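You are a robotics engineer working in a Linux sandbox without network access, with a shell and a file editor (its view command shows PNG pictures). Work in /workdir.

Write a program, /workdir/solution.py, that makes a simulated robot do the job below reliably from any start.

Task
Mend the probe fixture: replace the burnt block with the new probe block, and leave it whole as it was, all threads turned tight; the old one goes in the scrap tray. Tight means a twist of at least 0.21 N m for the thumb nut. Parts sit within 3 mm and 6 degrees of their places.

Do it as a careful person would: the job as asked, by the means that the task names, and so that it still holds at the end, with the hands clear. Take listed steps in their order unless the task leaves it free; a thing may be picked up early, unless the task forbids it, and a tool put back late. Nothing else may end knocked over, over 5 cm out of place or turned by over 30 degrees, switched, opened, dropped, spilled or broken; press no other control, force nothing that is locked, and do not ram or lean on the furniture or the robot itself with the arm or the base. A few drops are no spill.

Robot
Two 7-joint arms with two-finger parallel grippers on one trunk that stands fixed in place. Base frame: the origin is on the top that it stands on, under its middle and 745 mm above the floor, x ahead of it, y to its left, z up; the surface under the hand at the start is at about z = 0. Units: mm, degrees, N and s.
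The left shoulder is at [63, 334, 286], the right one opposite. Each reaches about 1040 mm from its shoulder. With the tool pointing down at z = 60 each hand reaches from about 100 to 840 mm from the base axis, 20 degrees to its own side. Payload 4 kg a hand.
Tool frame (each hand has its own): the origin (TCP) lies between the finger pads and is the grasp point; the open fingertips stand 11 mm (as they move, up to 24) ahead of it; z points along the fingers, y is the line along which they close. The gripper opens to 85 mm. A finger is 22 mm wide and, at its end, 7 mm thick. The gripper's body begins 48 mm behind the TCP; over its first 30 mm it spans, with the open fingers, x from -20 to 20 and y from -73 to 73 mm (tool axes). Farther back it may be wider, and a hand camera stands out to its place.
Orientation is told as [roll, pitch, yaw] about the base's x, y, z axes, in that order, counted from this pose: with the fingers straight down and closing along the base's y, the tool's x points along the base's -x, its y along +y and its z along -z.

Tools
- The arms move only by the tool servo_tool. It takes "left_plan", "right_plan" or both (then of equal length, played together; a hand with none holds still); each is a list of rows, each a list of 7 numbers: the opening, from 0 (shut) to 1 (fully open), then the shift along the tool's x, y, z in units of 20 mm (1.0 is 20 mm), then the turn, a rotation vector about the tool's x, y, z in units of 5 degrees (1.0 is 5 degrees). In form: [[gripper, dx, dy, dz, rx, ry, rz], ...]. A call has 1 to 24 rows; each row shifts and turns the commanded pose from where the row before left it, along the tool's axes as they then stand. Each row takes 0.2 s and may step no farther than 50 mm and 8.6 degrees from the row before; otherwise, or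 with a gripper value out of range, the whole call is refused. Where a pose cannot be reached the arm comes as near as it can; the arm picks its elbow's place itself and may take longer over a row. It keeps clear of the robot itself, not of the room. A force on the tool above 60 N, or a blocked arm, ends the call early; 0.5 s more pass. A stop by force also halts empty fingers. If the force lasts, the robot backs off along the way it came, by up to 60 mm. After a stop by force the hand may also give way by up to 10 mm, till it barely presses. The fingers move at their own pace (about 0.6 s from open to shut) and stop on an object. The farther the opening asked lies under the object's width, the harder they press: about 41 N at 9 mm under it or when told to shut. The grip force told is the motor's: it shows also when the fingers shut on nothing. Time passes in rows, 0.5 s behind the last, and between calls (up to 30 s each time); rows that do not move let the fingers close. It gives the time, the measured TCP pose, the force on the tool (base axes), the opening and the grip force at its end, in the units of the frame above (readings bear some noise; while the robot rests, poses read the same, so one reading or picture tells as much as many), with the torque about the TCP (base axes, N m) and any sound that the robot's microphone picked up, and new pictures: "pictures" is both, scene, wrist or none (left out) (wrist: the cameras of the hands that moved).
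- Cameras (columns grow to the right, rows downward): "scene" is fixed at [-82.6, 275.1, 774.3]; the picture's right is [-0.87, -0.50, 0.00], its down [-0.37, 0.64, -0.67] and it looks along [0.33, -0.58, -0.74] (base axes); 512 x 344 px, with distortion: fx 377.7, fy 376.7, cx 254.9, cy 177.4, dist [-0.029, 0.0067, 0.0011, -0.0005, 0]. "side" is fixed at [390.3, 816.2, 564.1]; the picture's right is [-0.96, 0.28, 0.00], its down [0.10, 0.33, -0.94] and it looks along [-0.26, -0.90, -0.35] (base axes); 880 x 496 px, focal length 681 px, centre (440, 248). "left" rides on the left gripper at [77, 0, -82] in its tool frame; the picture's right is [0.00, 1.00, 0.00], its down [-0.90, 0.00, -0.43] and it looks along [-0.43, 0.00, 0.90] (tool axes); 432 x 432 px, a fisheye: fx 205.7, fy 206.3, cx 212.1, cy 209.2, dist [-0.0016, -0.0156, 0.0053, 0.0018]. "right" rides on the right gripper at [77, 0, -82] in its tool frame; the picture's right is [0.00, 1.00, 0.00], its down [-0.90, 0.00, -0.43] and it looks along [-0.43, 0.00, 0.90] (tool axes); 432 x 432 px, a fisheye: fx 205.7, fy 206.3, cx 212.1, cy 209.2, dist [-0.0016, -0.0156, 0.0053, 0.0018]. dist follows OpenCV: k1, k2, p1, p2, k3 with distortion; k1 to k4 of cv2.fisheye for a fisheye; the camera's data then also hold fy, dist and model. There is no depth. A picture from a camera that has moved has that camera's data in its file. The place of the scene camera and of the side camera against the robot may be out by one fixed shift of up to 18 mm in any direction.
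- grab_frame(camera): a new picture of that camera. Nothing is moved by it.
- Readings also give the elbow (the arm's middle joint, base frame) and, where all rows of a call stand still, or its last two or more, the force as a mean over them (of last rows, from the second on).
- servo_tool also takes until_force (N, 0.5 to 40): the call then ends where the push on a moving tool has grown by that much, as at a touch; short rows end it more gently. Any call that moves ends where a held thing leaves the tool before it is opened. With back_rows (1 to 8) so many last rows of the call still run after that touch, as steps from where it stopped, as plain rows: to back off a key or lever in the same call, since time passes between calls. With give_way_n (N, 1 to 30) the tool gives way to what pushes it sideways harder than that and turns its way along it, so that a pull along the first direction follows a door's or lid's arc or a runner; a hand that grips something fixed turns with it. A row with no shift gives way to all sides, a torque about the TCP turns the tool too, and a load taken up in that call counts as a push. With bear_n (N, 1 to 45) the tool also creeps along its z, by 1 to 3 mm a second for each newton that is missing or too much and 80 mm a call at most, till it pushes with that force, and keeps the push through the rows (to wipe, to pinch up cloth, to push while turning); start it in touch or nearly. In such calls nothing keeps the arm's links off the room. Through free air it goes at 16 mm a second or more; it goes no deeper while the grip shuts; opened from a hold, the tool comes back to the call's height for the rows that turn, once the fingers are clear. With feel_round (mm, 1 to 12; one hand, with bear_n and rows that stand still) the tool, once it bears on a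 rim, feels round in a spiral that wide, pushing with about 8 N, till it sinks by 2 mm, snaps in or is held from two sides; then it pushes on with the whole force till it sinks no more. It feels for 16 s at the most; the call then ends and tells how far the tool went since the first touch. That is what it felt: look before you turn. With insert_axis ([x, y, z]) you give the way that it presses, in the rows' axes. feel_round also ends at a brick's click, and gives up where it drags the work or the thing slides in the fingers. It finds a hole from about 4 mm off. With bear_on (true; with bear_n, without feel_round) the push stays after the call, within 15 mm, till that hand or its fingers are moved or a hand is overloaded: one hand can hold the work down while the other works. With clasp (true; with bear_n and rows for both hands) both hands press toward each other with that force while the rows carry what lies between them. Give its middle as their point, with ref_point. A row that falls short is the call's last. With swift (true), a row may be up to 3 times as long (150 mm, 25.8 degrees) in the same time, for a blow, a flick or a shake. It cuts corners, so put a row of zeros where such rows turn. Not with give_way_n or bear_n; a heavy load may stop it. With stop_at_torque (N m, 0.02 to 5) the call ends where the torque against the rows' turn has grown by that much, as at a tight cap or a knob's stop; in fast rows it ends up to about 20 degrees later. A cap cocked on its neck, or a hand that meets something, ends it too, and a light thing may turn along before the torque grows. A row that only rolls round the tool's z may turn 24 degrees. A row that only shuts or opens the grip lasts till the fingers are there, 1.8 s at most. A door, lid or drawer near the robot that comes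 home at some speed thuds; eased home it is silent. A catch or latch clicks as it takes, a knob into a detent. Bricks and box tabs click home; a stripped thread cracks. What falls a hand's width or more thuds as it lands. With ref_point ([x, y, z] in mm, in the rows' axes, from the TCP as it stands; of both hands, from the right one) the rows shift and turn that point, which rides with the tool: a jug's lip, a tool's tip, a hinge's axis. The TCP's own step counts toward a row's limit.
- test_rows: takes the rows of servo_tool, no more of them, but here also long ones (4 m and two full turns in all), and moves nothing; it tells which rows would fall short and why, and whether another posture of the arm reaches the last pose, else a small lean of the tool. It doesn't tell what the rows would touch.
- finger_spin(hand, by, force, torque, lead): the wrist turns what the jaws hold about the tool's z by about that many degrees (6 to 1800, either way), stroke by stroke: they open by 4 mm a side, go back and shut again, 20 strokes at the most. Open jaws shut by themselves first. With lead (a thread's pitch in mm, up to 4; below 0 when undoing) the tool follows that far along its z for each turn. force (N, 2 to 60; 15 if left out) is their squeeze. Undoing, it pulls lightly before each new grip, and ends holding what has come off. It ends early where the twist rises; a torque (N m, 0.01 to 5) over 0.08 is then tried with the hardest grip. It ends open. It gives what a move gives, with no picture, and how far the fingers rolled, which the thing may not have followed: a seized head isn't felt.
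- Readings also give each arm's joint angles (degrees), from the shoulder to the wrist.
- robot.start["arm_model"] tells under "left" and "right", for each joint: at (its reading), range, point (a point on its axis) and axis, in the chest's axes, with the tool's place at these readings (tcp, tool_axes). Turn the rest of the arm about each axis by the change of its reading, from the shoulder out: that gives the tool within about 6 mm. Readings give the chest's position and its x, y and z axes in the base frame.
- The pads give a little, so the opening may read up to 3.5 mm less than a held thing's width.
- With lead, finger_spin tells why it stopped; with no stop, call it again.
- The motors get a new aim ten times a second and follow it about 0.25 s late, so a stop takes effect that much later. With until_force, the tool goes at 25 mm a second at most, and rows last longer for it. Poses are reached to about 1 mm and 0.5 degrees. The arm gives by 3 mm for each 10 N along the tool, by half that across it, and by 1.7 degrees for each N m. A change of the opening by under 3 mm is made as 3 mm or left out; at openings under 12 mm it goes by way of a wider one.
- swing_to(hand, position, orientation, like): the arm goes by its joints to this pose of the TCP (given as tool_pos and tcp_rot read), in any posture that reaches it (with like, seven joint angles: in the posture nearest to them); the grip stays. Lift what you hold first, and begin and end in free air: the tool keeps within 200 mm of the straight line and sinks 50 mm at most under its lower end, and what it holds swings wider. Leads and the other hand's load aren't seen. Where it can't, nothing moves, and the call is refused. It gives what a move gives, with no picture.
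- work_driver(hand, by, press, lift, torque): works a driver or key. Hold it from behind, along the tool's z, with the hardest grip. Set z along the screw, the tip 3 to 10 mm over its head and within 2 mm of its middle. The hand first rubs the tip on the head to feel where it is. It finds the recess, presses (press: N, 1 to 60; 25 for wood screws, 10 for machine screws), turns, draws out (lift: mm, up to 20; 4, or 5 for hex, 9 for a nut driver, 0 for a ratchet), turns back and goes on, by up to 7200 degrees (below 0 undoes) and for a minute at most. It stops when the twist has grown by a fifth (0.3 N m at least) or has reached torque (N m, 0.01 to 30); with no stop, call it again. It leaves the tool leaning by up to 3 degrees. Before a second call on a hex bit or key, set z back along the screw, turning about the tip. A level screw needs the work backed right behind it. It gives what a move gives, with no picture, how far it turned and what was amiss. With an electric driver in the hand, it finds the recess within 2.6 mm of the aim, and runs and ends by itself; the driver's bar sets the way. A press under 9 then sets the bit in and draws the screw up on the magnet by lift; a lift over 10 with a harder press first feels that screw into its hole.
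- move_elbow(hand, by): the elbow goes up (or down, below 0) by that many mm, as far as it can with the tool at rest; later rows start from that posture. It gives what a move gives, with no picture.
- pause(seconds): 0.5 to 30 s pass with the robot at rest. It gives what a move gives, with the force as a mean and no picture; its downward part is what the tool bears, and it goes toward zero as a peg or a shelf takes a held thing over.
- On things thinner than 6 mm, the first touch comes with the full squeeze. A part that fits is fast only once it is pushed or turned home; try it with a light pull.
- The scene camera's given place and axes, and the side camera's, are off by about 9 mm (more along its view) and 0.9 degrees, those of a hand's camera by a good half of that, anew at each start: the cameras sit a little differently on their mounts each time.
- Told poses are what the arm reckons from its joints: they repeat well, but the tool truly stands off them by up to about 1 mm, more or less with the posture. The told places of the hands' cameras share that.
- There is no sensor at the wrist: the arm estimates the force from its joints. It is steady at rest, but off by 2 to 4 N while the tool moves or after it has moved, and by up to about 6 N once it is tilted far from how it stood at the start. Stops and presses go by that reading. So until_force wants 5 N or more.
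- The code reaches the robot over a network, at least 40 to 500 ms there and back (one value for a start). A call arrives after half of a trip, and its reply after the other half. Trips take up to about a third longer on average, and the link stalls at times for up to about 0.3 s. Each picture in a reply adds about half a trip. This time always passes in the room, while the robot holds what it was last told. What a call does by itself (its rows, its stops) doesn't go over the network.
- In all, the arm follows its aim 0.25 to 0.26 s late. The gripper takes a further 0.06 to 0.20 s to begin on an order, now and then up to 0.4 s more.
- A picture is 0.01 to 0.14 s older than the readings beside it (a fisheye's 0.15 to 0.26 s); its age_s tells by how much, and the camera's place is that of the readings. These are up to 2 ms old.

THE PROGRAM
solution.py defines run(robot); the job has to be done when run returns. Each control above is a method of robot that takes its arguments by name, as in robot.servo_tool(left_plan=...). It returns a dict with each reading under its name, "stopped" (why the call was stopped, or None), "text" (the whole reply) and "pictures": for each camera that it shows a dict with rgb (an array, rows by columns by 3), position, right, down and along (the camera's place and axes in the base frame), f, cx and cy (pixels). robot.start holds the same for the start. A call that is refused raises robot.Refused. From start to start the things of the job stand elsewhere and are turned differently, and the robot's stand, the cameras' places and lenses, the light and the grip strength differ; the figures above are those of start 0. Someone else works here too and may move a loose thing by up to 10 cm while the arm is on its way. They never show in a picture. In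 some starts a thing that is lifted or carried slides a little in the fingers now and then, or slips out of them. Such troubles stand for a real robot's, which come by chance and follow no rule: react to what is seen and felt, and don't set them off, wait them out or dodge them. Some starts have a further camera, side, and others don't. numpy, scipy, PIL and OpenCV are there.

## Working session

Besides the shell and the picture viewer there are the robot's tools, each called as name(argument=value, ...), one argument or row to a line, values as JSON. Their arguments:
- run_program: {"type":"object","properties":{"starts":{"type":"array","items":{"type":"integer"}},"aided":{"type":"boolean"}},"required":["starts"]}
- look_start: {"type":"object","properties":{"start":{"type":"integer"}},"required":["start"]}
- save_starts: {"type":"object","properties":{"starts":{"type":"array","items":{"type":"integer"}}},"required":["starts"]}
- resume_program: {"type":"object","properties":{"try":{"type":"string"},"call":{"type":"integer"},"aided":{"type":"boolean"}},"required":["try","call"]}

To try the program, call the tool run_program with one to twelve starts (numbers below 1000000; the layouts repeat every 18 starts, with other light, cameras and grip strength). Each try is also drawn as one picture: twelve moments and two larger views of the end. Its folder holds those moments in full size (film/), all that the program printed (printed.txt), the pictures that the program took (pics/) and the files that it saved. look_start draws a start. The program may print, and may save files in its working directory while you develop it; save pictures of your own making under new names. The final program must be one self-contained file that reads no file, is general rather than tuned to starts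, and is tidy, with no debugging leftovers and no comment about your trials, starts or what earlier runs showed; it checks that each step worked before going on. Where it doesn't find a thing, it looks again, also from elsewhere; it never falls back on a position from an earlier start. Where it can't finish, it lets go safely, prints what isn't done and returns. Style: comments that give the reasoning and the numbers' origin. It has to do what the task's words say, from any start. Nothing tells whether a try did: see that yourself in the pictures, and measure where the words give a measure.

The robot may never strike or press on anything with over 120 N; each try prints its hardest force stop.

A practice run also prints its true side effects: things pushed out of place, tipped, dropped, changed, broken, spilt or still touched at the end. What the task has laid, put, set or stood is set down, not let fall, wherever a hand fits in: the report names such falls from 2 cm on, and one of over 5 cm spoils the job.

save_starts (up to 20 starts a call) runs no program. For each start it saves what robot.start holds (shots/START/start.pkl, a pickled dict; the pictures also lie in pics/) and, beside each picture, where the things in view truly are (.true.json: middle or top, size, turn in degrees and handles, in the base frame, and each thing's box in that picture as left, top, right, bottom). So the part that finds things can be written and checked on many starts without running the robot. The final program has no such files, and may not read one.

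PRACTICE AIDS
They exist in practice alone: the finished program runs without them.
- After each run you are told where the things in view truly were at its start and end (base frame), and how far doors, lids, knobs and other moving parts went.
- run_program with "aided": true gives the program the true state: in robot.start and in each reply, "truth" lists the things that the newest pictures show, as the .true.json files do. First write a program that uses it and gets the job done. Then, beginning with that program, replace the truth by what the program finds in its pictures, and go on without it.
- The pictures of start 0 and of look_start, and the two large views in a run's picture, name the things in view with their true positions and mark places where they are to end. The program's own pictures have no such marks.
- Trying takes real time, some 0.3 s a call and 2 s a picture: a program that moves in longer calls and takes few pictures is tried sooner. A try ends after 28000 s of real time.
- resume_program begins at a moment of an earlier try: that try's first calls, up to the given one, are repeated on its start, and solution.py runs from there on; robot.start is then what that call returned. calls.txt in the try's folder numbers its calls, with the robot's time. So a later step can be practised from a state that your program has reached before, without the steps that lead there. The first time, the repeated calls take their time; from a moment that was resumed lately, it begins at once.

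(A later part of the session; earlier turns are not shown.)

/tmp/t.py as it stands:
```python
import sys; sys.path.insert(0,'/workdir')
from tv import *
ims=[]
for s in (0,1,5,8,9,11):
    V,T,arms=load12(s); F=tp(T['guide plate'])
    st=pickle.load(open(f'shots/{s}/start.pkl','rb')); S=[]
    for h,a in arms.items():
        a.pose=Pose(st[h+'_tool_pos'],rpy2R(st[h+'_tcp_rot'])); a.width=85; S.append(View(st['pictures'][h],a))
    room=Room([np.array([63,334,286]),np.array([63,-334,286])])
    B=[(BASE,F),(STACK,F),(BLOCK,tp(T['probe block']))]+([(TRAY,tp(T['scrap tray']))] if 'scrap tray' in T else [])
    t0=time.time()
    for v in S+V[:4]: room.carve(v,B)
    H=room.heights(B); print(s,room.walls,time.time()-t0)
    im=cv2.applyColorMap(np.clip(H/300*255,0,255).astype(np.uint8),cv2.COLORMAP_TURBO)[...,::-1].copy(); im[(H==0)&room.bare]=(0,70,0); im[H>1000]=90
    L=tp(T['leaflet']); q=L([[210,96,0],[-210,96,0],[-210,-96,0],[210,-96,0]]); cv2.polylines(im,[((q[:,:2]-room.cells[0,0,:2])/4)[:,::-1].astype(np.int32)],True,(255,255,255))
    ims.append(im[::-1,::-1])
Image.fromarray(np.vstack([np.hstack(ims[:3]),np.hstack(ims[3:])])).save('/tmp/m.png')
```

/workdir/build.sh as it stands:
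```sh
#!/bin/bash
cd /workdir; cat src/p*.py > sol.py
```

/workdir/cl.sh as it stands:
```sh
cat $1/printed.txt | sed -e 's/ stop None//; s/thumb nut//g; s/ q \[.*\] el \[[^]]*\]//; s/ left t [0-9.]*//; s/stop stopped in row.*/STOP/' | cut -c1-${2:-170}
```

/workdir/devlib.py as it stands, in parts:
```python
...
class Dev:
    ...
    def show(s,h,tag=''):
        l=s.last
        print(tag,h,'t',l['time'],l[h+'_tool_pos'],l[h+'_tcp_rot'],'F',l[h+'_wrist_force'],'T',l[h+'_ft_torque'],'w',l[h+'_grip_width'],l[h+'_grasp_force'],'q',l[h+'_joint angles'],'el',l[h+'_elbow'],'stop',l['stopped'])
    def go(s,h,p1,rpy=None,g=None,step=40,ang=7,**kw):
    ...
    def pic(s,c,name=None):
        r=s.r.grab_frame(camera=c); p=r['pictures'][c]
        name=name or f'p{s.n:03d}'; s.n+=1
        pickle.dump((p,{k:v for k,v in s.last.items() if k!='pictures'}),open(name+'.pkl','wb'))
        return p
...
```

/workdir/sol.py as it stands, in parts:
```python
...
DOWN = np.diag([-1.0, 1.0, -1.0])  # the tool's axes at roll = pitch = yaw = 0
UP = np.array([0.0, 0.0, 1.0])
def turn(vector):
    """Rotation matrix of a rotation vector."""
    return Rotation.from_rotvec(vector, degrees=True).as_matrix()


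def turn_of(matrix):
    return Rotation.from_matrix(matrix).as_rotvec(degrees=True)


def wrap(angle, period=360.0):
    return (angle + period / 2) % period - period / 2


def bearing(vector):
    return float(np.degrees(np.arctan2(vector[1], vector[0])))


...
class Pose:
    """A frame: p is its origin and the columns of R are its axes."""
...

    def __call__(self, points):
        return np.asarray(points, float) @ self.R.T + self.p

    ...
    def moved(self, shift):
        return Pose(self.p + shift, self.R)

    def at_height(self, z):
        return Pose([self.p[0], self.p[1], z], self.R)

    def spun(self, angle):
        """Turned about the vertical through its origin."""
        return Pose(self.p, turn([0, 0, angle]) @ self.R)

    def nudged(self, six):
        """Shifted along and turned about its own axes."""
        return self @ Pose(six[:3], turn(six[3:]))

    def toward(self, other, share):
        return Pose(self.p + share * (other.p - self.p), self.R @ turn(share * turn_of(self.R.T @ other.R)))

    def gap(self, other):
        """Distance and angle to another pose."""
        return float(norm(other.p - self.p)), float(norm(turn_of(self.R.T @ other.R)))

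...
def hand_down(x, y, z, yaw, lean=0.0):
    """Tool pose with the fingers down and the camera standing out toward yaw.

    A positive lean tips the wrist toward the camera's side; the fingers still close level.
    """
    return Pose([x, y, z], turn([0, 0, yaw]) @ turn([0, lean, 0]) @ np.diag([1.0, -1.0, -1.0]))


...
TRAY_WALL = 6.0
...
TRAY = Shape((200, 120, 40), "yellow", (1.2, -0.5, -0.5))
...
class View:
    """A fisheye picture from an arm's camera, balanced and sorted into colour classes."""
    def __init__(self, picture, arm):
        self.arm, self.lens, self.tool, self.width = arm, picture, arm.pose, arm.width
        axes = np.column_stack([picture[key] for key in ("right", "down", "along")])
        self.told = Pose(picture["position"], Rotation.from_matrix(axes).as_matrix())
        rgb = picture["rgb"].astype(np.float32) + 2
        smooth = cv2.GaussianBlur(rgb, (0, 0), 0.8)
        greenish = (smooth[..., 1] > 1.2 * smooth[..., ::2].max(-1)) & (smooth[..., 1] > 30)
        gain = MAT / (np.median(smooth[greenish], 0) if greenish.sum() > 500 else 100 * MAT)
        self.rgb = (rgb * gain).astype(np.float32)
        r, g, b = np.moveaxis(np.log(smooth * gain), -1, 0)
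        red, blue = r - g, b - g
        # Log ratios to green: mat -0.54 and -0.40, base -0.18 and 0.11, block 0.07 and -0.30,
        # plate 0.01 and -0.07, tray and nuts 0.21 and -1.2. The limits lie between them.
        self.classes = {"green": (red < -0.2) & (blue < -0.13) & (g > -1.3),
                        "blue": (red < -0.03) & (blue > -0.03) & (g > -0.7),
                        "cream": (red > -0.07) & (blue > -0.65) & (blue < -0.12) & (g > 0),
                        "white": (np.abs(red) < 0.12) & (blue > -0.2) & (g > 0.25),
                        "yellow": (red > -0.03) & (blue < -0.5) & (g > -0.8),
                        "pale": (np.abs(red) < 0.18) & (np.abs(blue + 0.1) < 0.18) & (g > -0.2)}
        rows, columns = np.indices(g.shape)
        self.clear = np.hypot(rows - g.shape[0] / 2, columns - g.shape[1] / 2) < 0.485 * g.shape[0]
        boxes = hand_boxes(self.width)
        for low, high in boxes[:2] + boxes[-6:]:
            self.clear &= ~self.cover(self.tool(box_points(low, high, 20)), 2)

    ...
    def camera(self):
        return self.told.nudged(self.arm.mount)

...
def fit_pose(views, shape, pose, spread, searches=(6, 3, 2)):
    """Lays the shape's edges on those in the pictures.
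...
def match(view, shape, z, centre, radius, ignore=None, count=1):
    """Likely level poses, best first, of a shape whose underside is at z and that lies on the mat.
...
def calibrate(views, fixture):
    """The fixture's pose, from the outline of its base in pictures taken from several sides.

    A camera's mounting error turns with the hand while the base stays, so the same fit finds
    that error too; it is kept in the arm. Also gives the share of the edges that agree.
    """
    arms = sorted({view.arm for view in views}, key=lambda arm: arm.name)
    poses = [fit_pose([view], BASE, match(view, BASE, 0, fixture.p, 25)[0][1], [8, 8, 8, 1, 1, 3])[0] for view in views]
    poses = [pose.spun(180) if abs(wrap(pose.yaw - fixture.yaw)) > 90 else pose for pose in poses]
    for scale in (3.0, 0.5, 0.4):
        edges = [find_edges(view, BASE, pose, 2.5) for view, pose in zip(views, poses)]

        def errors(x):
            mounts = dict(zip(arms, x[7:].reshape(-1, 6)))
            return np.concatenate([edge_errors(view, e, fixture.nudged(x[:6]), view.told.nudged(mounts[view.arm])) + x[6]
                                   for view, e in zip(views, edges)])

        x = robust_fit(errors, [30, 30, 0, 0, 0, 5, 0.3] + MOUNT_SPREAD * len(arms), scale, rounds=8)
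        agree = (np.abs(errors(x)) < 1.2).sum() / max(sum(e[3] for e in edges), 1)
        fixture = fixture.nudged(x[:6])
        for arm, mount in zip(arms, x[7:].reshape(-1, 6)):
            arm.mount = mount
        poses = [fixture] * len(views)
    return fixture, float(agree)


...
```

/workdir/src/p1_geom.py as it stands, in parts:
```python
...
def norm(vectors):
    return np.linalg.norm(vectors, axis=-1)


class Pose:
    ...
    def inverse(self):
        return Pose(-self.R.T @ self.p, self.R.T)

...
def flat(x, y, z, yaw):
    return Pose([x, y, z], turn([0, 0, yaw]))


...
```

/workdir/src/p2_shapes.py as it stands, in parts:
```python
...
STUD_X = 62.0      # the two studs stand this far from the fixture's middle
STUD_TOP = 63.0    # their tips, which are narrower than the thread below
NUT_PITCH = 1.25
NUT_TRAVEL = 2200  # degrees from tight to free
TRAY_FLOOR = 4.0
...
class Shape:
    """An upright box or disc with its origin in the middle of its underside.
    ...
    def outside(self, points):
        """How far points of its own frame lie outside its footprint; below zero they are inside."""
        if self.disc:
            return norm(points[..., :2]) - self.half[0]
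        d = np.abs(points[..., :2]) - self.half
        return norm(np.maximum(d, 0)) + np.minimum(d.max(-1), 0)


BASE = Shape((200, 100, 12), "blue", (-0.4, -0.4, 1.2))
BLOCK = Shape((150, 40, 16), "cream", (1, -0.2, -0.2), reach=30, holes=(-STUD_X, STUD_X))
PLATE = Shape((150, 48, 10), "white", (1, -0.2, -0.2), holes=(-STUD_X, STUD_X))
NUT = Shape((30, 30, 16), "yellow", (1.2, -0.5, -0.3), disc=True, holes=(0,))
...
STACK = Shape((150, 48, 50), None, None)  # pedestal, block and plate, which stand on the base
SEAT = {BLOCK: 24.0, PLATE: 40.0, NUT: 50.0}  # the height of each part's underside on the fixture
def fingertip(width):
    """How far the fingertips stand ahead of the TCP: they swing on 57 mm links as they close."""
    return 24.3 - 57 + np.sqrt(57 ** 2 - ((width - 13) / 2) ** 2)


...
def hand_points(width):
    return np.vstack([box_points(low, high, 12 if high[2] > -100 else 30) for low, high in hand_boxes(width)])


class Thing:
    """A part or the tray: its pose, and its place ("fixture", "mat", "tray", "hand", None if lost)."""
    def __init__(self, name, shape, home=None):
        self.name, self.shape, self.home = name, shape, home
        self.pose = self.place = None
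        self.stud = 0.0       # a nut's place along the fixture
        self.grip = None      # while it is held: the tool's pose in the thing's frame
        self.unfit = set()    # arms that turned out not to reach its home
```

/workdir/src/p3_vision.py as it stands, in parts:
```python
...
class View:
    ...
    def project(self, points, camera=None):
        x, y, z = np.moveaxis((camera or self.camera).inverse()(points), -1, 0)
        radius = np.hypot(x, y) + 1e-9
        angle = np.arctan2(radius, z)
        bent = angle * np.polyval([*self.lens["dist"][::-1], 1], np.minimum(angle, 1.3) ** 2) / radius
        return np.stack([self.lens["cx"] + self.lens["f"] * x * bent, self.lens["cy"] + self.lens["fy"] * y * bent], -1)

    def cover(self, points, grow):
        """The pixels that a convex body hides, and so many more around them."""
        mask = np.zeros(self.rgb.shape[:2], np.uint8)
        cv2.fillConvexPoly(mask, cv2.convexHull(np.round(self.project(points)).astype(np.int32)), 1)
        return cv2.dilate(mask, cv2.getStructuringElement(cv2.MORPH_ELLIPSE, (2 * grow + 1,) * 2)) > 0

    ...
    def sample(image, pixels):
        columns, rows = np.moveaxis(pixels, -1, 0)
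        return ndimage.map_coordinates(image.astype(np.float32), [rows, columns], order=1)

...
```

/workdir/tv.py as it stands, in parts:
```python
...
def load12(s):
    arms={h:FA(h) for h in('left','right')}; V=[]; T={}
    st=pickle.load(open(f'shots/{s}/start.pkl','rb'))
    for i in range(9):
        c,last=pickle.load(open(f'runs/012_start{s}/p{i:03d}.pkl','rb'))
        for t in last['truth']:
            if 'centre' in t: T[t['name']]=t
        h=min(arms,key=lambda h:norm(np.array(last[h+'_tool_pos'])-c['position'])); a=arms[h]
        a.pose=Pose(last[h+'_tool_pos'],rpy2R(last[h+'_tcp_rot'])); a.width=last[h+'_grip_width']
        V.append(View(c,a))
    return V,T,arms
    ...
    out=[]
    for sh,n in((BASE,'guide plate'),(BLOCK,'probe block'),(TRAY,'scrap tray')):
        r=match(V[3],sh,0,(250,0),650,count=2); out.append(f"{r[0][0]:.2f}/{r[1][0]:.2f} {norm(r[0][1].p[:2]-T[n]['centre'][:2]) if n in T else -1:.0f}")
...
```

View /tmp/m.png

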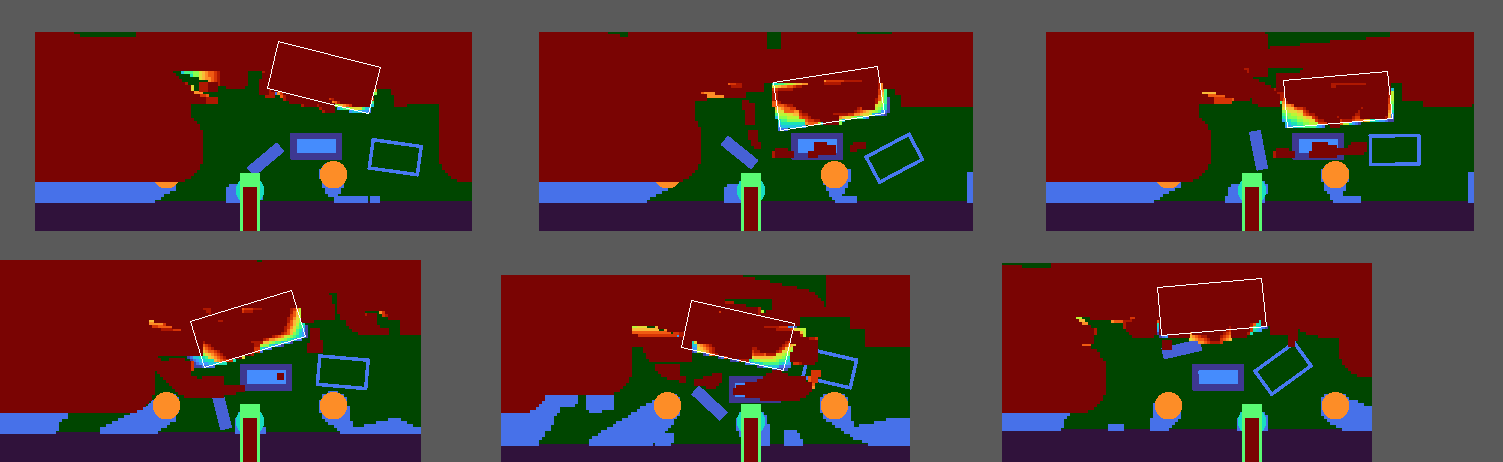

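```bash
cd /workdir; cat > src/p4_room.py <<'E'


# ---------------------------------------------------------------------------------------------
# The room: where the mat is bare, and how high things stand.

class Room:
    """A height map of the bench, made from where pictures show the mat and where they never do."""

    CELL = 4.0
    TALLEST = 280.0  # the leaflet is 265 high
    SLOPE = 2.9      # it is a tent that leans away from the robot, up 265 in 96

    def __init__(self, shoulders):
        self.cells = np.stack(np.meshgrid(np.arange(-160, 760, self.CELL), np.arange(-1000, 1000, self.CELL), 0,
                                          indexing="ij"), -1)[:, :, 0]
        x, y = self.cells[..., 0], self.cells[..., 1]
        self.seen, self.pale = np.zeros(x.shape, bool), np.zeros(x.shape, bool)
        # The robot keeps its hands off itself, but not what they hold: its mast with foot and
        # bracket and its arms' bases, each with 5 mm to spare.
        self.robot = np.where((x < 72) & (np.abs(y) < 40), 126.0, np.where(np.hypot(x, y) < 57, 95.0, 0.0))
        self.robot[(x < 15) & (np.abs(y) < 28)] = 700
        for shoulder in shoulders:
            self.robot[norm(self.cells[..., :2] - shoulder[:2]) < 55] = 220
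        self.fixed = self.bare = self.walls = None

    def distance(self, shape, pose):
        return shape.outside(flat(*pose.p, pose.yaw).inverse()(self.cells))

    def take_in(self, view, bodies):
        """Adds a picture. bodies are the (shape, pose) of known things, which hide only mat."""
        labels, _ = ndimage.label(view.classes["green"])
        mat = (labels > 0) & (np.bincount(labels.ravel())[labels] > 300)  # green specks may be print
        for shape, pose in bodies:
            mat |= view.cover(pose(shape.hull), 4) & ~view.classes["pale"]
            self.seen |= self.distance(shape, pose) < 6
        pixels = view.project(self.cells)
        self.seen |= view.sample(mat & view.clear, pixels) > 0.9
        self.pale |= view.sample(view.classes["pale"] & view.clear, pixels) > 0.9

        x, y = self.cells[..., 0], self.cells[..., 1]
        xs, ys = x[self.seen.sum(1) > 20, 0], y[0, self.seen.sum(0) > 20]
        if len(xs) == 0 or len(ys) == 0:
            return
        self.walls = (ys.min(), ys.max())  # walls stand right behind the mat's far edge and ends
        inside = (x <= xs.max()) & (y >= ys.min()) & (y <= ys.max())
        hidden = ndimage.binary_opening(~self.seen, np.ones((3, 3))) & (x > xs.min())
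        # Mat shows under the tent's ends, so all that lies behind a large hidden patch counts as
        # covered, widening by a cell in three for a leaflet that stands askew. Nearer than 160
        # the mat is hidden by the robot itself, or by something low.
        large = ndimage.binary_opening(hidden & inside & (x > 160), np.ones((8, 8)))
        large = ndimage.binary_dilation(large, iterations=4, mask=hidden)
        depth = np.zeros(x.shape)
        for row in range(1, len(depth)):
            before = ndimage.maximum_filter1d(depth[row - 1], 3 if row % 3 == 0 else 1)
            depth[row] = np.where((before > 0) | large[row], before + self.CELL, 0)
        top = np.maximum(np.minimum(self.SLOPE * depth, self.TALLEST), 30.0 * hidden)
        carton = large & ~ndimage.binary_dilation(self.pale, iterations=4)  # 100 high, with upright sides
        top = np.where(inside, np.maximum(top, 105.0 * carton), 2000.0)
        self.fixed = np.maximum(ndimage.maximum_filter(top, 5), self.robot)
        self.bare = (self.fixed == 0) & (x > xs.min())

    def heights(self, bodies):
        """The height map with the known things on it, each 4 mm larger than it is."""
        heights = self.fixed.copy()
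        for shape, pose in bodies:
            d = self.distance(shape, pose)
            solid = (d < 4) & (d > -TRAY_WALL - 4) if shape is TRAY else d < 4
            heights[solid] = np.maximum(heights[solid], pose(shape.hull)[:, 2].max() + 4)
        return heights

    def leeway(self, bodies):
        """For each cell, how far the bare mat reaches around it."""
        bare = self.bare.copy()
        for shape, pose in bodies:
            bare &= self.distance(shape, pose) > 0
        return ndimage.distance_transform_edt(bare) * self.CELL

    def read(self, grid, points):
        index = np.round((points[..., :2] - self.cells[0, 0, :2]) / self.CELL).astype(int)
        return grid[np.clip(index[..., 0], 0, grid.shape[0] - 1), np.clip(index[..., 1], 0, grid.shape[1] - 1)]

    def clears(self, heights, points, poses, margin=0.0):
        """Whether points that ride with the tool stay above the height map at all these poses."""
        return all((placed[:, 2] - self.read(heights, placed)).min() >= margin
                   for placed in (pose(points) for pose in poses))
E
./build.sh; sed -i 's/room.carve/room.take_in/' /tmp/t.py; python /tmp/t.py
```

```text
0 (np.float64(-896.0), np.float64(876.0)) 0.35017824172973633
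1 (np.float64(-892.0), np.float64(876.0)) 0.3251328468322754
5 (np.float64(-892.0), np.float64(848.0)) 0.32458019256591797
8 (np.float64(-696.0), np.float64(996.0)) 0.325045108795166
9 (np.float64(-640.0), np.float64(996.0)) 0.33356428146362305
11 (np.float64(-484.0), np.float64(996.0)) 0.32517552375793457
```

View /tmp/m.png

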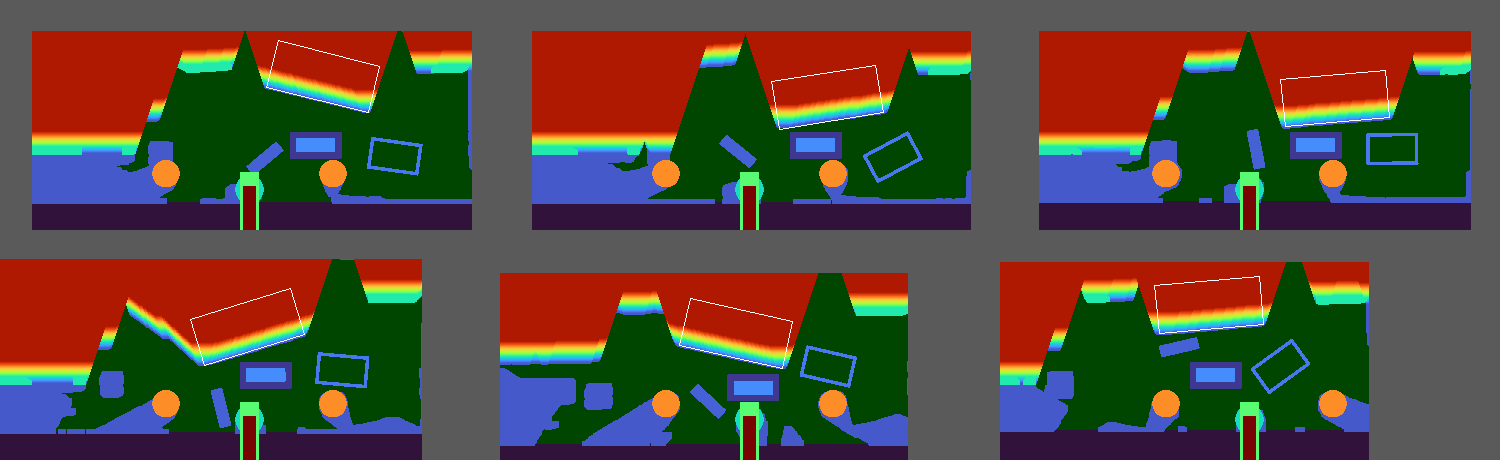

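```bash
cd /workdir; head -5 runs/012_start5/printed.txt | cut -c1-330; grep -ho "stop [a-z].*" runs/0*/printed.txt | sed 's/[0-9.]\+/N/g' | cut -c1-230 | sort | uniq -c | sort -rn | head -14; grep -h -i "reach" runs/00*/printed.txt | cut -c1-260 | sort -u | head -5
```

```text
go left t 1.4 [534.8, -94.0, 342.7] [0.0, 0.0, 0.0] F [-0.1, 0.0, 0.2] T [-0.04, -0.14, -0.06] w 85.1 0.0 q [41.0, 58.0, -14.5, 5.5, 13.7, 116.6, 137.5] el [332.0, 100.9, 509.9] stop None
go right t 2.2 [387.7, -560.0, 400.5] [-0.1, -0.2, -0.2] F [1.2, -1.3, 1.2] T [0.32, 0.13, -0.17] w 85.1 0.2 q [-14.8, 11.9, 26.9, 76.9, -5.4, 92.3, -139.3] el [145.1, -359.0, 697.0] stop None
go right t 3.4 [329.6, -499.4, 399.4] [-0.2, -0.3, -0.2] F [0.6, -0.8, 1.6] T [0.37, 0.17, -0.11] w 85.1 0.0 q [-8.8, -0.4, 23.6, 89.9, 0.1, 90.1, -147.8] el [59.0, -336.0, 707.0] stop None
park right t 6.5 [59.0, -628.1, 360.6] [0.0, -0.3, -8.1] F [2.5, -0.7, 3.3] T [0.33, 0.36, -0.03] w 85.1 0.0 q [-0.8, -17.8, 69.8, 100.1, 16.5, 86.2, -119.5] el [-63.0, -338.1, 688.1] stop None
go left t 8.4 [329.7, -204.6, 379.4] [0.0, 0.0, 20.0] F [1.7, 0.3, 0.1] T [0.03, 0.21, 0.05] w 85.1 0.0 q [60.5, 47.3, -13.5, 21.6, 10.6, 111.6, 94.2] el [217.0, 63.9, 571.8] stop None
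     34 stop stopped in row N (left hand): the force on the tool changed by as much as was asked; the commanded pose now lies on the row's line, as far along as the tool got
      1 stop the arm has no room for the strokes
      1 stop stopped in row N (left hand): the torque grew by the amount asked; the commanded pose is now the measured one
      1 stop stopped (right hand): the arm was blocked (forearm on something outside); the commanded pose is now the measured one
      1 stop it has come off its thread and is still held
every row is in reach
left hand would fall short: row 6, 7, 8, 9, 10, 11, 12, 13, 14 (row 6: the arm would meet the robot's body; short by 0.0 mm and 3.0 degrees; no clear posture reaches the last pose from here; it does with the tool turned by [-10.0, 12.0, 0.0] degrees about the 
left hand would fall short: row 7, 8, 9, 10, 11, 12, 13, 14 (row 7: the arm would meet the robot's body; short by 0.0 mm and 7.0 degrees; no clear posture reaches the last pose from here; it does with the tool turned by [-11.0, 10.0, 0.0] degrees about the bas
{'stopped': None, 'every row is in reach': '', 'truth': [{'name': 'probe block', 'centre': [124.0, -62.0, 15.0], 'size': [150.0, 40.0, 30.0], 'yaw': -50.0, 'tilt': 0, 'foot_top_z': [0.0, 30.0]}, {'name': 'guide plate', 'centre': [177.0, -265.0, 45.0], 'size': 
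```

```bash
cd /workdir; cat > src/p5_arm.py <<'E'


# ---------------------------------------------------------------------------------------------
# Moving an arm.

UPPER_ARM, FOREARM, WRIST = 420.8, 314.4, 309.5  # from the arm model; the last is wrist to TCP
FULL_OPENING = 85.0


class Trouble(Exception):
    """A step did not work out. It may be tried again."""


class Link:
    """Calls the robot's controls and keeps the newest readings."""

    def __init__(self, robot):
        self.robot, self.readings = robot, dict(robot.start)

    def __call__(self, control, **arguments):
        try:
            reply = getattr(self.robot, control)(**arguments)
        except self.robot.Refused as refusal:
            raise Trouble(f"{control} was refused: {refusal}") from None
        self.readings.update(reply)
        return reply


def between(start, keys, step, angle):
    """Poses along the way through the keys, at most a step and an angle apart."""
    poses = []
    for key in keys:
        distance, rotation = start.gap(key)
        count = max(1, int(np.ceil(max(distance / step, rotation / angle))))
        poses += [start.toward(key, i / count) for i in range(1, count + 1)]
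        start = key
    return poses


class Arm:
    def __init__(self, link, name):
        self.link, self.name, self.side = link, name, 1 if name == "left" else -1
        self.shoulder = np.add(link.readings["chest position"], link.readings["arm_model"][name]["point"][1])
        self.mount = np.zeros(6)  # the camera's true place against its told one
        self.aim = self.pose      # the commanded pose, from which rows count
        self.opening = FULL_OPENING
        self.parked = False

    def reading(self, key):
        return self.link.readings[f"{self.name}_{key}"]

    @property
    def pose(self):
        return Pose(self.reading("tool_pos"), Rotation.from_euler("xyz", self.reading("tcp_rot"), degrees=True).as_matrix() @ DOWN)

    @property
    def width(self):
        return self.reading("grip_width")

    def wrist(self, pose):
        return pose([0, 0, -WRIST]) - self.shoulder

    def twist(self, pose):
        """About the last joint's angle: zero with the camera pointing away from the shoulder."""
        return wrap(pose.yaw - bearing(self.wrist(pose)))

    def strain(self, pose):
        """Small where the arm is at ease, infinite out of its reach.

        The elbow's range lets the wrist be 255 to 722 from the shoulder. The last joint ends at
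        175 degrees, of which 25 are left for the elbow's swing.
        """
        stretch, twist = (norm(self.wrist(pose)) - 488) / 234, self.twist(pose) / 150
        return 3 * stretch ** 8 + 2 * twist ** 4 if max(abs(stretch), abs(twist)) <= 1 else np.inf

    def arc(self, start, goal, curved):
        """Keys of a way from pose to pose that never turns the last joint through its stop.

        The way is straight, or curved around the shoulder.
        """
        bearings = [bearing(self.wrist(pose)) for pose in (start, goal)]
        # Near the stop, the forearm's bearing tells on which side of it the joint is.
        forearm = bearing(self.shoulder + self.wrist(start) - self.reading("elbow")) if abs(self.twist(start)) > 155 else bearings[0]
        yaw = bearings[1] + self.twist(goal) - (bearings[0] + wrap(forearm - bearings[0]) + wrap(start.yaw - forearm))
        count = int(max(abs(yaw) / 50, norm(goal.p - start.p) / 180)) + 1
        ends = [pose.p - self.shoulder for pose in (start, goal)]
        keys = []
        for share in np.arange(1, count + 1) / count:
            key = start.toward(goal.spun(-yaw), share).spun(share * yaw)
            if curved:
                angle, radius = np.dot([1 - share, share], [[np.radians(bearing(end)), norm(end[:2])] for end in ends])
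                key.p[:2] = self.shoulder[:2] + radius * np.array([np.cos(angle), np.sin(angle)])
            keys.append(key)
        return keys

    def rows(self, poses):
        steps = [a.inverse() @ b for a, b in zip([self.aim, *poses], poses)]
        return [[self.opening / FULL_OPENING, *(step.p / 20).tolist(), *(turn_of(step.R) / 5).tolist()] for step in steps]

    def still(self, count=1):
        return [[self.opening / FULL_OPENING, 0, 0, 0, 0, 0, 0]] * count

    def reaches(self, keys):
        """Asks the robot whether it can go through these poses without meeting itself."""
        keys = [key for key, before in zip(keys, [self.aim, *keys]) if max(key.gap(before)) > 0.1]
        return not keys or "every row is in reach" in self.link("test_rows", **{f"{self.name}_plan": self.rows(keys)})["text"]

    def play(self, rows, **options):
        """Runs rows and gives the reason if they were stopped."""
        self.parked = False
        for first in range(0, len(rows), 24):
            stopped = self.link("servo_tool", **{f"{self.name}_plan": rows[first:first + 24]}, **options)["stopped"]
            for row in rows[first:first + 24]:
                self.aim = self.aim.nudged(np.multiply(row[1:], [20, 20, 20, 5, 5, 5]))
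            distance, angle = self.aim.gap(self.pose)
            if stopped or distance > 4 or angle > 3:  # the robot then commands the pose that it reached
                self.aim = self.pose
                return stopped or "the arm fell short"
        return None

    def follow(self, keys):
        """Goes through free air, in rows a tenth under the robot's limit of 50 mm and 8.6 degrees."""
        stopped = self.play(self.rows(between(self.aim, keys, 45, 7.8)) + self.still())
        if stopped:
            raise Trouble(stopped)
        self.aim = self.aim.toward(self.pose, 0.5)  # keeps rounding from adding up

    def settle(self, goal):
        """Goes to a pose nearby, and takes up what the joints' friction leaves of the way."""
        self.follow([goal])
        for _ in range(2):
            distance, angle = self.pose.gap(goal)
            if distance > 0.6 or angle > 0.4:
                self.aim = self.pose
                self.follow([goal])

    def feel_to(self, z, force):
        """Moves slowly up or down to a height. True if a touch of this force ended it sooner."""
        line = self.aim
        stopped = self.play(self.rows(between(line, [line.at_height(z)], 4, 8)), until_force=force)
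        if stopped and "as much as was asked" not in stopped:
            raise Trouble(stopped)
        if stopped:
            self.aim = line.at_height(self.pose.p[2])
        return bool(stopped)

    def grip(self, opening):
        self.opening = float(np.clip(opening, 0, FULL_OPENING))
        self.play(self.still(2))

    def roll(self, angle, rise=0.0, step=23.5):
        """Rows that turn a downward tool anticlockwise as seen from above, and raise it."""
        count = max(1, int(np.ceil(abs(angle) / step)))
        return [[self.opening / FULL_OPENING, 0, 0, -rise / count / 20, 0, 0, -angle / count / 5]] * count

    def look(self):
        """A picture is up to 0.26 s old, so it is taken again while the arm is still settling."""
        for _ in range(4):
            before = self.pose
            picture = self.link("grab_frame", camera=self.name)["pictures"][self.name]
            if max(before.gap(self.pose)) < 0.2:
                break
        return View(picture, self)

    def park(self, wall):
        """Leans the upper arm back by 18 degrees and holds the hand high and to the side.

        That lets the other hand work right next to this arm's base. The forearm swings out as
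        far as keeps the hand, 100 in radius, 70 from the wall.
        """
        swing = np.degrees(np.arcsin(np.clip((abs(wall - self.shoulder[1]) - 170) / FOREARM, 0, 0.65)))
        elbow = self.shoulder + turn([0, -18, 0]) @ (UPPER_ARM * UP)
        wrist = elbow + turn([0, 0, self.side * swing]) @ turn([0, -20, 0]) @ [FOREARM, 0, 0]
        reply = self.link("swing_to", hand=self.name, position=(wrist - WRIST * UP).tolist(),
                          orientation=[0.0, 0.0, float(wrap(self.side * swing + 180))],
                          like=[0.0, -18.0, float(swing), 88.0, 0.0, 110.0, 0.0])
        self.aim, self.parked = self.pose, True
        if reply["stopped"]:
            raise Trouble(reply["stopped"])
E
cat > src/p6_bench.py <<'E'


# ---------------------------------------------------------------------------------------------
# What is on the bench, how to get a hand somewhere, and how to find things.

LEVEL = [8, 8, 0, 0, 0, 8]  # a thing that lies on the mat can shift and turn, no more
STUD = Shape((9, 9, STUD_TOP), None, None, disc=True)


class Bench:
    def __init__(self, robot):
        self.link = Link(robot)
        self.arms = [Arm(self.link, "left"), Arm(self.link, "right")]
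        self.room = Room([arm.shoulder for arm in self.arms])
        self.fixture = self.worker = self.active = None
        self.nuts = [Thing("thumb nut", NUT, "fixture") for _ in range(2)]
        self.nuts[0].stud, self.nuts[1].stud = -STUD_X, STUD_X
        self.plate = Thing("guide plate", PLATE, "fixture")
        self.burnt = Thing("burnt block", BLOCK, "tray")
        self.fresh = Thing("probe block", BLOCK, "fixture")
        self.tray = Thing("scrap tray", TRAY)
        self.things = [*self.nuts, self.plate, self.burnt, self.fresh, self.tray]

    def seat(self, thing):
        return self.fixture @ Pose([thing.stud, 0, SEAT[thing.shape]])

    def bodies(self, but=None, fixture=True):
        """Shape and pose of all that is known to stand on the bench, with or without the fixture."""
        bodies = [(thing.shape, thing.pose) for thing in self.things
                  if thing is not but and thing.place not in (None, "hand") and (fixture or thing.place != "fixture")]
        if fixture and self.fixture:
            bodies += [(BASE, self.fixture), (STACK, self.fixture)]
            bodies += [(STUD, self.fixture @ Pose([x, 0, 0])) for x in (-STUD_X, STUD_X)]
        return bodies

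    @property
    def held(self):
        return next((thing for thing in self.things if thing.place == "hand"), None)

    def load(self, arm):
        """Points on the hand and on what it holds, in tool axes."""
        if self.held and arm is self.active:
            return np.vstack([hand_points(self.held.shape.size[1]), self.held.grip.inverse()(self.held.shape.hull)])
        return hand_points(round(arm.opening))

    # -- Getting about

    def above(self, pose, points, heights):
        """The pose raised till all the points are 10 above the height map, and by 25 at least."""
        placed = pose(points)
        return pose.moved(max(25, 10 - (placed[:, 2] - self.room.read(heights, placed)).min()) * UP)

    def routes(self, arm, start, goal, points, heights):
        """Clear ways of up, across and down, the lowest first: what is carried stays low."""
        low = min(start.p[2], goal.p[2])
        for height in (low, *(low + np.array([20, 45, 80, 130, 200])), 340):
            ends = [pose.at_height(max(pose.p[2], height)) for pose in (start, goal)]
            for curved in (False, True):
                keys = arm.arc(*ends, curved)
                way = between(ends[0], keys, 10, 6)
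                if (all(250 < norm(arm.wrist(pose)) < 728 for pose in way[2:])
                        and self.room.clears(heights, points, way, 6)):
                    # The arm lags and would cut a corner, so it rests there for a row.
                    yield [ends[0]] * 2 * bool(height > start.p[2] + 1) + keys + [ends[1], goal] * bool(height > goal.p[2] + 1)

    def route(self, arm, goal, then=()):
        """Keys of a way to a pose from which the arm can go on through the others, or None."""
        routes = self.routes(arm, arm.aim, goal, self.load(arm), self.room.heights(self.bodies()))
        return next((keys for keys in itertools.islice(routes, 4) if arm.reaches([*keys, *then])), None)

    def lookout(self, arm):
        """A pose before the arm's own shoulder that is higher than anything on the bench."""
        return hand_down(290, arm.side * 300, 370, 0)

    def retire(self, arm):
        keys = self.route(arm, self.lookout(arm))
        if keys is None:
            raise Trouble(f"the {arm.name} arm finds no way back")
        arm.follow(keys)

    def use(self, arm):
        """Only one arm works at a time; the other is parked."""
        for other in self.arms:
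            if other is not arm and not other.parked:
                self.retire(other)
                other.park(self.room.walls[other.side > 0])
        self.active = arm

    # -- Looking

    def look(self, arm):
        view = arm.look()
        if self.held:
            view.clear &= ~view.cover((view.tool @ self.held.grip.inverse())(self.held.shape.hull), 4)
        return view

    def look_from(self, arm, x, y, z, twists=(0, 50, -50, 100, -100)):
        """A picture with the TCP at this point, or None if the hand can't get there."""
        for twist in twists:
            pose = hand_down(x, y, z, bearing(np.array([x, y, 0]) - arm.shoulder) + twist)
            clear = self.room.clears(self.room.heights(self.bodies()), self.load(arm), [pose], 8)
            keys = self.route(arm, pose) if clear and arm.strain(pose) < np.inf else None
            if keys:
                arm.follow(keys)
                return self.look(arm)
        return None

    def is_burnt(self, view, pose):
        """The scorch leaves a block's middle under half as bright as its ends; pins dim it by a quarter."""
        middle, ends = (np.median(view.sample(view.rgb[..., 1], view.project(pose(
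            [[x, y, BLOCK.height] for x in xs for y in (-11, 11)])))) for xs in ((-20, -10, 0, 10, 20), (-68, -54, 54, 68)))
        return middle < 0.55 * ends

    def spot(self, thing, view, centre, radius):
        """The thing's pose on the mat and how sure that is, or None if the picture doesn't show it."""
        others = np.zeros_like(view.clear)
        for shape, pose in self.bodies(but=thing):
            others |= view.cover(pose(shape.hull), 1)
        for score, guess in match(view, thing.shape, 0, centre, radius, others, count=3):
            if score < 0.3:
                break
            pose, agree = fit_pose([view], thing.shape, guess, LEVEL)
            if agree > 0.45 and (thing.shape is not BLOCK or self.is_burnt(view, pose) == (thing is self.burnt)):
                return pose, score + agree
        return None

    def note(self, thing, pose, place="mat"):
        """Records a pose, turned as near to the one before as the thing's symmetry allows."""
        if thing.pose is not None:
            pose = pose.spun(thing.pose.yaw - pose.yaw - (0 if thing.shape.disc else wrap(thing.pose.yaw - pose.yaw, 180)))
        thing.pose, thing.place = pose, place

    def find(self, thing, views):
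        """Looks all over the mat in these pictures. True if the thing is in one of them."""
        sights = [self.spot(thing, view, view.camera.p, min(1.6 * view.camera.p[2], 600)) for view in views]
        if any(sights):
            self.note(thing, max(filter(None, sights), key=lambda sight: sight[1])[0])
        return any(sights)

    def search(self, thing):
        """Looks for a lost thing from above, first where it was and then all along the bench."""
        thing.place = None
        last = (thing.pose or self.fixture).p
        posts = [(x, y, 300) for x in (170, 330) for y in self.fixture.p[1] + np.arange(-450, 451, 180)]
        posts = [(*last[:2], 170), (*last[:2], 290)] + sorted(posts, key=lambda post: norm(post[:2] - last[:2]))
        for arm in [self.active] + [arm for arm in self.arms if arm is not self.active and not self.held]:
            self.use(arm)
            for post in posts:
                view = self.look_from(arm, *post)
                if view and self.find(thing, [view]):
                    return
        raise Trouble(f"the {thing.name} is nowhere to be seen")

    def find_fixture(self, views):
        sights = []
        for view in views:
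            score, guess = match(view, BASE, 0, view.camera.p, 600)[0]
            pose, agree = fit_pose([view], BASE, guess, LEVEL)
            if score > 0.4 and agree > 0.5:
                sights.append((score + agree, pose, view))
        if sights:
            self.fixture = max(sights, key=lambda sight: sight[0])[1]
        return [view for _, _, view in sights]

    def survey(self):
        """Finds the fixture, the new block and the tray, maps the bench and calibrates the cameras."""
        views = [View(self.link.readings["pictures"][arm.name], arm) for arm in self.arms
                 if arm.name in self.link.readings["pictures"]]
        for arm in self.arms:
            # A hand may start lower than the leaflet's ridge, so it first rises as far as it can.
            out = norm(arm.wrist(arm.aim)[:2])
            top = np.sqrt(max(720 ** 2 - out ** 2, 0)) + arm.shoulder[2] - WRIST
            raised = arm.aim.at_height(max(arm.aim.p[2], min(top, 350)))
            arm.follow([raised, raised] + arm.arc(raised, self.lookout(arm), False))
            views.append(arm.look())
        showing = self.find_fixture(views[-2:])
        for arm, y in itertools.product(self.arms, (100, 450)):
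            if not showing:
                arm.follow(arm.arc(arm.aim, hand_down(290, arm.side * y, 370, 0), False))
                views.append(arm.look())
                showing = self.find_fixture(views[-1:])
                arm.follow(arm.arc(arm.aim, self.lookout(arm), False))
        if not showing:
            raise Trouble("the fixture is nowhere to be seen")
        for view in views:
            self.room.take_in(view, self.bodies())

        # The arm next to the fixture can't fold far enough to stand on it; the other one works.
        self.worker = min(self.arms, key=lambda arm: max(
            abs(norm(self.seat(nut).p[:2] - arm.shoulder[:2]) - 488) for nut in self.nuts))
        self.use(self.worker)
        x, y, _ = self.fixture.p
        views.append(self.look_from(self.worker, x + 30, y, 310))
        for thing in (self.fresh, self.tray):
            self.find(thing, list(filter(None, views[-3:])))
        for view in filter(None, views):
            self.room.take_in(view, self.bodies())
        close = [self.look_from(self.worker, x, y, z, twists) for z, twists in
                 ((200, (-110, -90, -60)), (150, (-30, -10, -50)), (150, (40, 20, 60)), (170, (115, 90, 70)))]
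        close = list(filter(None, close))
        self.fixture, agree = calibrate(showing + list(filter(None, views[-1:])) + close, self.fixture)
        if len(close) < 2 or agree < 0.6:
            raise Trouble("the fixture can't be measured well enough")
        for thing in (*self.nuts, self.plate, self.burnt):
            thing.pose, thing.place = self.seat(thing), "fixture"
        for thing in (self.fresh, self.tray):
            if not self.find(thing, list(filter(None, views[-3:])) + close[:1]):
                self.search(thing)
        for view in close:
            self.room.take_in(view, self.bodies())
E
cat > src/p7_job.py <<'E'


# ---------------------------------------------------------------------------------------------
# The job.

TIP_GAP = 2.2    # the fingertips stay this far above what a part lies on; the arm is true to 1 mm
SPARE = 22.0     # the fingers open so much wider than a part
TOUCH = 6.0      # N; the force reading is off by up to 4
SNUG, TIGHT = 0.35, 0.42  # N m; the torque reading is off by up to 0.15, so 0.21 is surely reached


class Job(Bench):

    # -- Planning

    def grips(self, thing):
        """(cost, tool pose in the thing's frame). Leaning and gripping off the middle extend the reach."""
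        shape = thing.shape
        tip = fingertip(shape.size[1] - shape.disc)  # a nut is 1 mm less across its flats
        leans, shifts = ((0,), (0,)) if shape.disc else ((0, 10, -10, 20, -20, 30, -30, -40), (0, 15, -15, 30, -30))
        for spin, lean, shift in itertools.product(shape.symmetry, leans, shifts):
            sin, cos = np.sin(np.radians(lean)), np.cos(np.radians(lean))
            tool = hand_down(shift + 0.7 * tip * sin, 0, TIP_GAP + tip * cos + 11 * abs(sin), 0, lean)
            yield abs(lean) / 12 + abs(shift) / 12, flat(0, 0, 0, spin) @ tool

    def targets(self, thing):
        """(cost, pose) of the ways in which a thing may lie in its home."""
        if thing.home == "tray":  # a block has 19 to spare at each end and 34 at each side
            return [(abs(x) / 20 + abs(y) / 20, self.tray.pose @ flat(x, y, TRAY_FLOOR, spin))
                    for x in (0, 10, -10) for y in (0, 12, -12) for spin in (0, 180)]
        # The plate goes back the way round that it was, if that can be done.
        return [(4.0 * bool(spin and thing is self.plate), self.seat(thing).spun(spin)) for spin in thing.shape.symmetry]

    def maps(self, thing):
        """Height maps to check the hand against where it holds the thing, by the thing's place."""
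        around = self.room.heights(self.bodies(but=thing))
        return {"mat": around, "tray": around, "fixture": self.room.heights(self.bodies(but=thing, fixture=False))}

    def effort(self, arm, thing, tool, heights):
        """The arm's strain in a pose, infinite if the hand can't stand and open there."""
        strain = arm.strain(tool)
        points = hand_points(thing.shape.size[1] + SPARE)
        return strain if strain < np.inf and self.room.clears(heights, points, [tool]) else np.inf

    def able(self, thing, place):
        """The arms that may take a thing from a place to its home; only one is calibrated for the studs."""
        arms = [self.worker] if "fixture" in (place, thing.home) else self.arms
        return [arm for arm in arms if arm not in thing.unfit]

    def ways_home(self, arm, thing, pose, place, maps, limit):
        """The cheapest (cost, grip, target) by which an arm takes a thing from a pose straight home."""
        grips = [(cost + arm.strain(pose @ grip), grip) for cost, grip in self.grips(thing)]
        ways = [(first + last + arm.strain(target @ grip), grip, target)
                for first, grip in grips if first < np.inf for last, target in self.targets(thing)]
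        ways = (way for way in sorted(ways, key=lambda way: way[0]) if way[0] < np.inf
                and self.effort(arm, thing, pose @ way[1], maps[place]) < np.inf
                and self.effort(arm, thing, way[2] @ way[1], maps[thing.home]) < np.inf)
        return list(itertools.islice(ways, limit))

    def spots(self, thing, arms):
        """(cost, pose) of bare places within reach of these arms: near the fixture, with room around."""
        leeway = self.room.leeway(self.bodies(but=thing))
        middles = self.room.cells[::4, ::4].reshape(-1, 3)
        cost = norm(middles - self.fixture.p) / 150
        for arm in arms:
            stretch = np.abs(norm(middles[:, :2] - arm.shoulder[:2]) - 480) / 200
            cost += np.where(stretch < 1, 2 * stretch ** 4, np.inf)
        middles, cost = middles[cost < np.inf], cost[cost < np.inf]
        half, options = thing.shape.half, []
        for yaw in [0] if thing.shape.disc else range(0, 180, 15):
            axis = flat(0, 0, 0, yaw)(np.linspace(-1, 1, 7)[:, None] * [half[0] - half[1], 0, 0])
            room = self.room.read(leeway, middles[:, None] + axis).min(1) - half[1]
            total = np.where(room > 18, cost + np.maximum(50 - room, 0) / 8, np.inf)
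            for _ in range(12 if thing.shape.disc else 2):
                if len(total) and total.min() < np.inf:
                    best = np.argmin(total)
                    options.append((total[best], flat(*middles[best], yaw)))
                    total[norm(middles - middles[best]) < 40] = np.inf
        return sorted(options, key=lambda option: option[0])

    def go_over(self, arm, tool):
        """Brings the hand to a hover over a pose. False if it can't get there and then down to it."""
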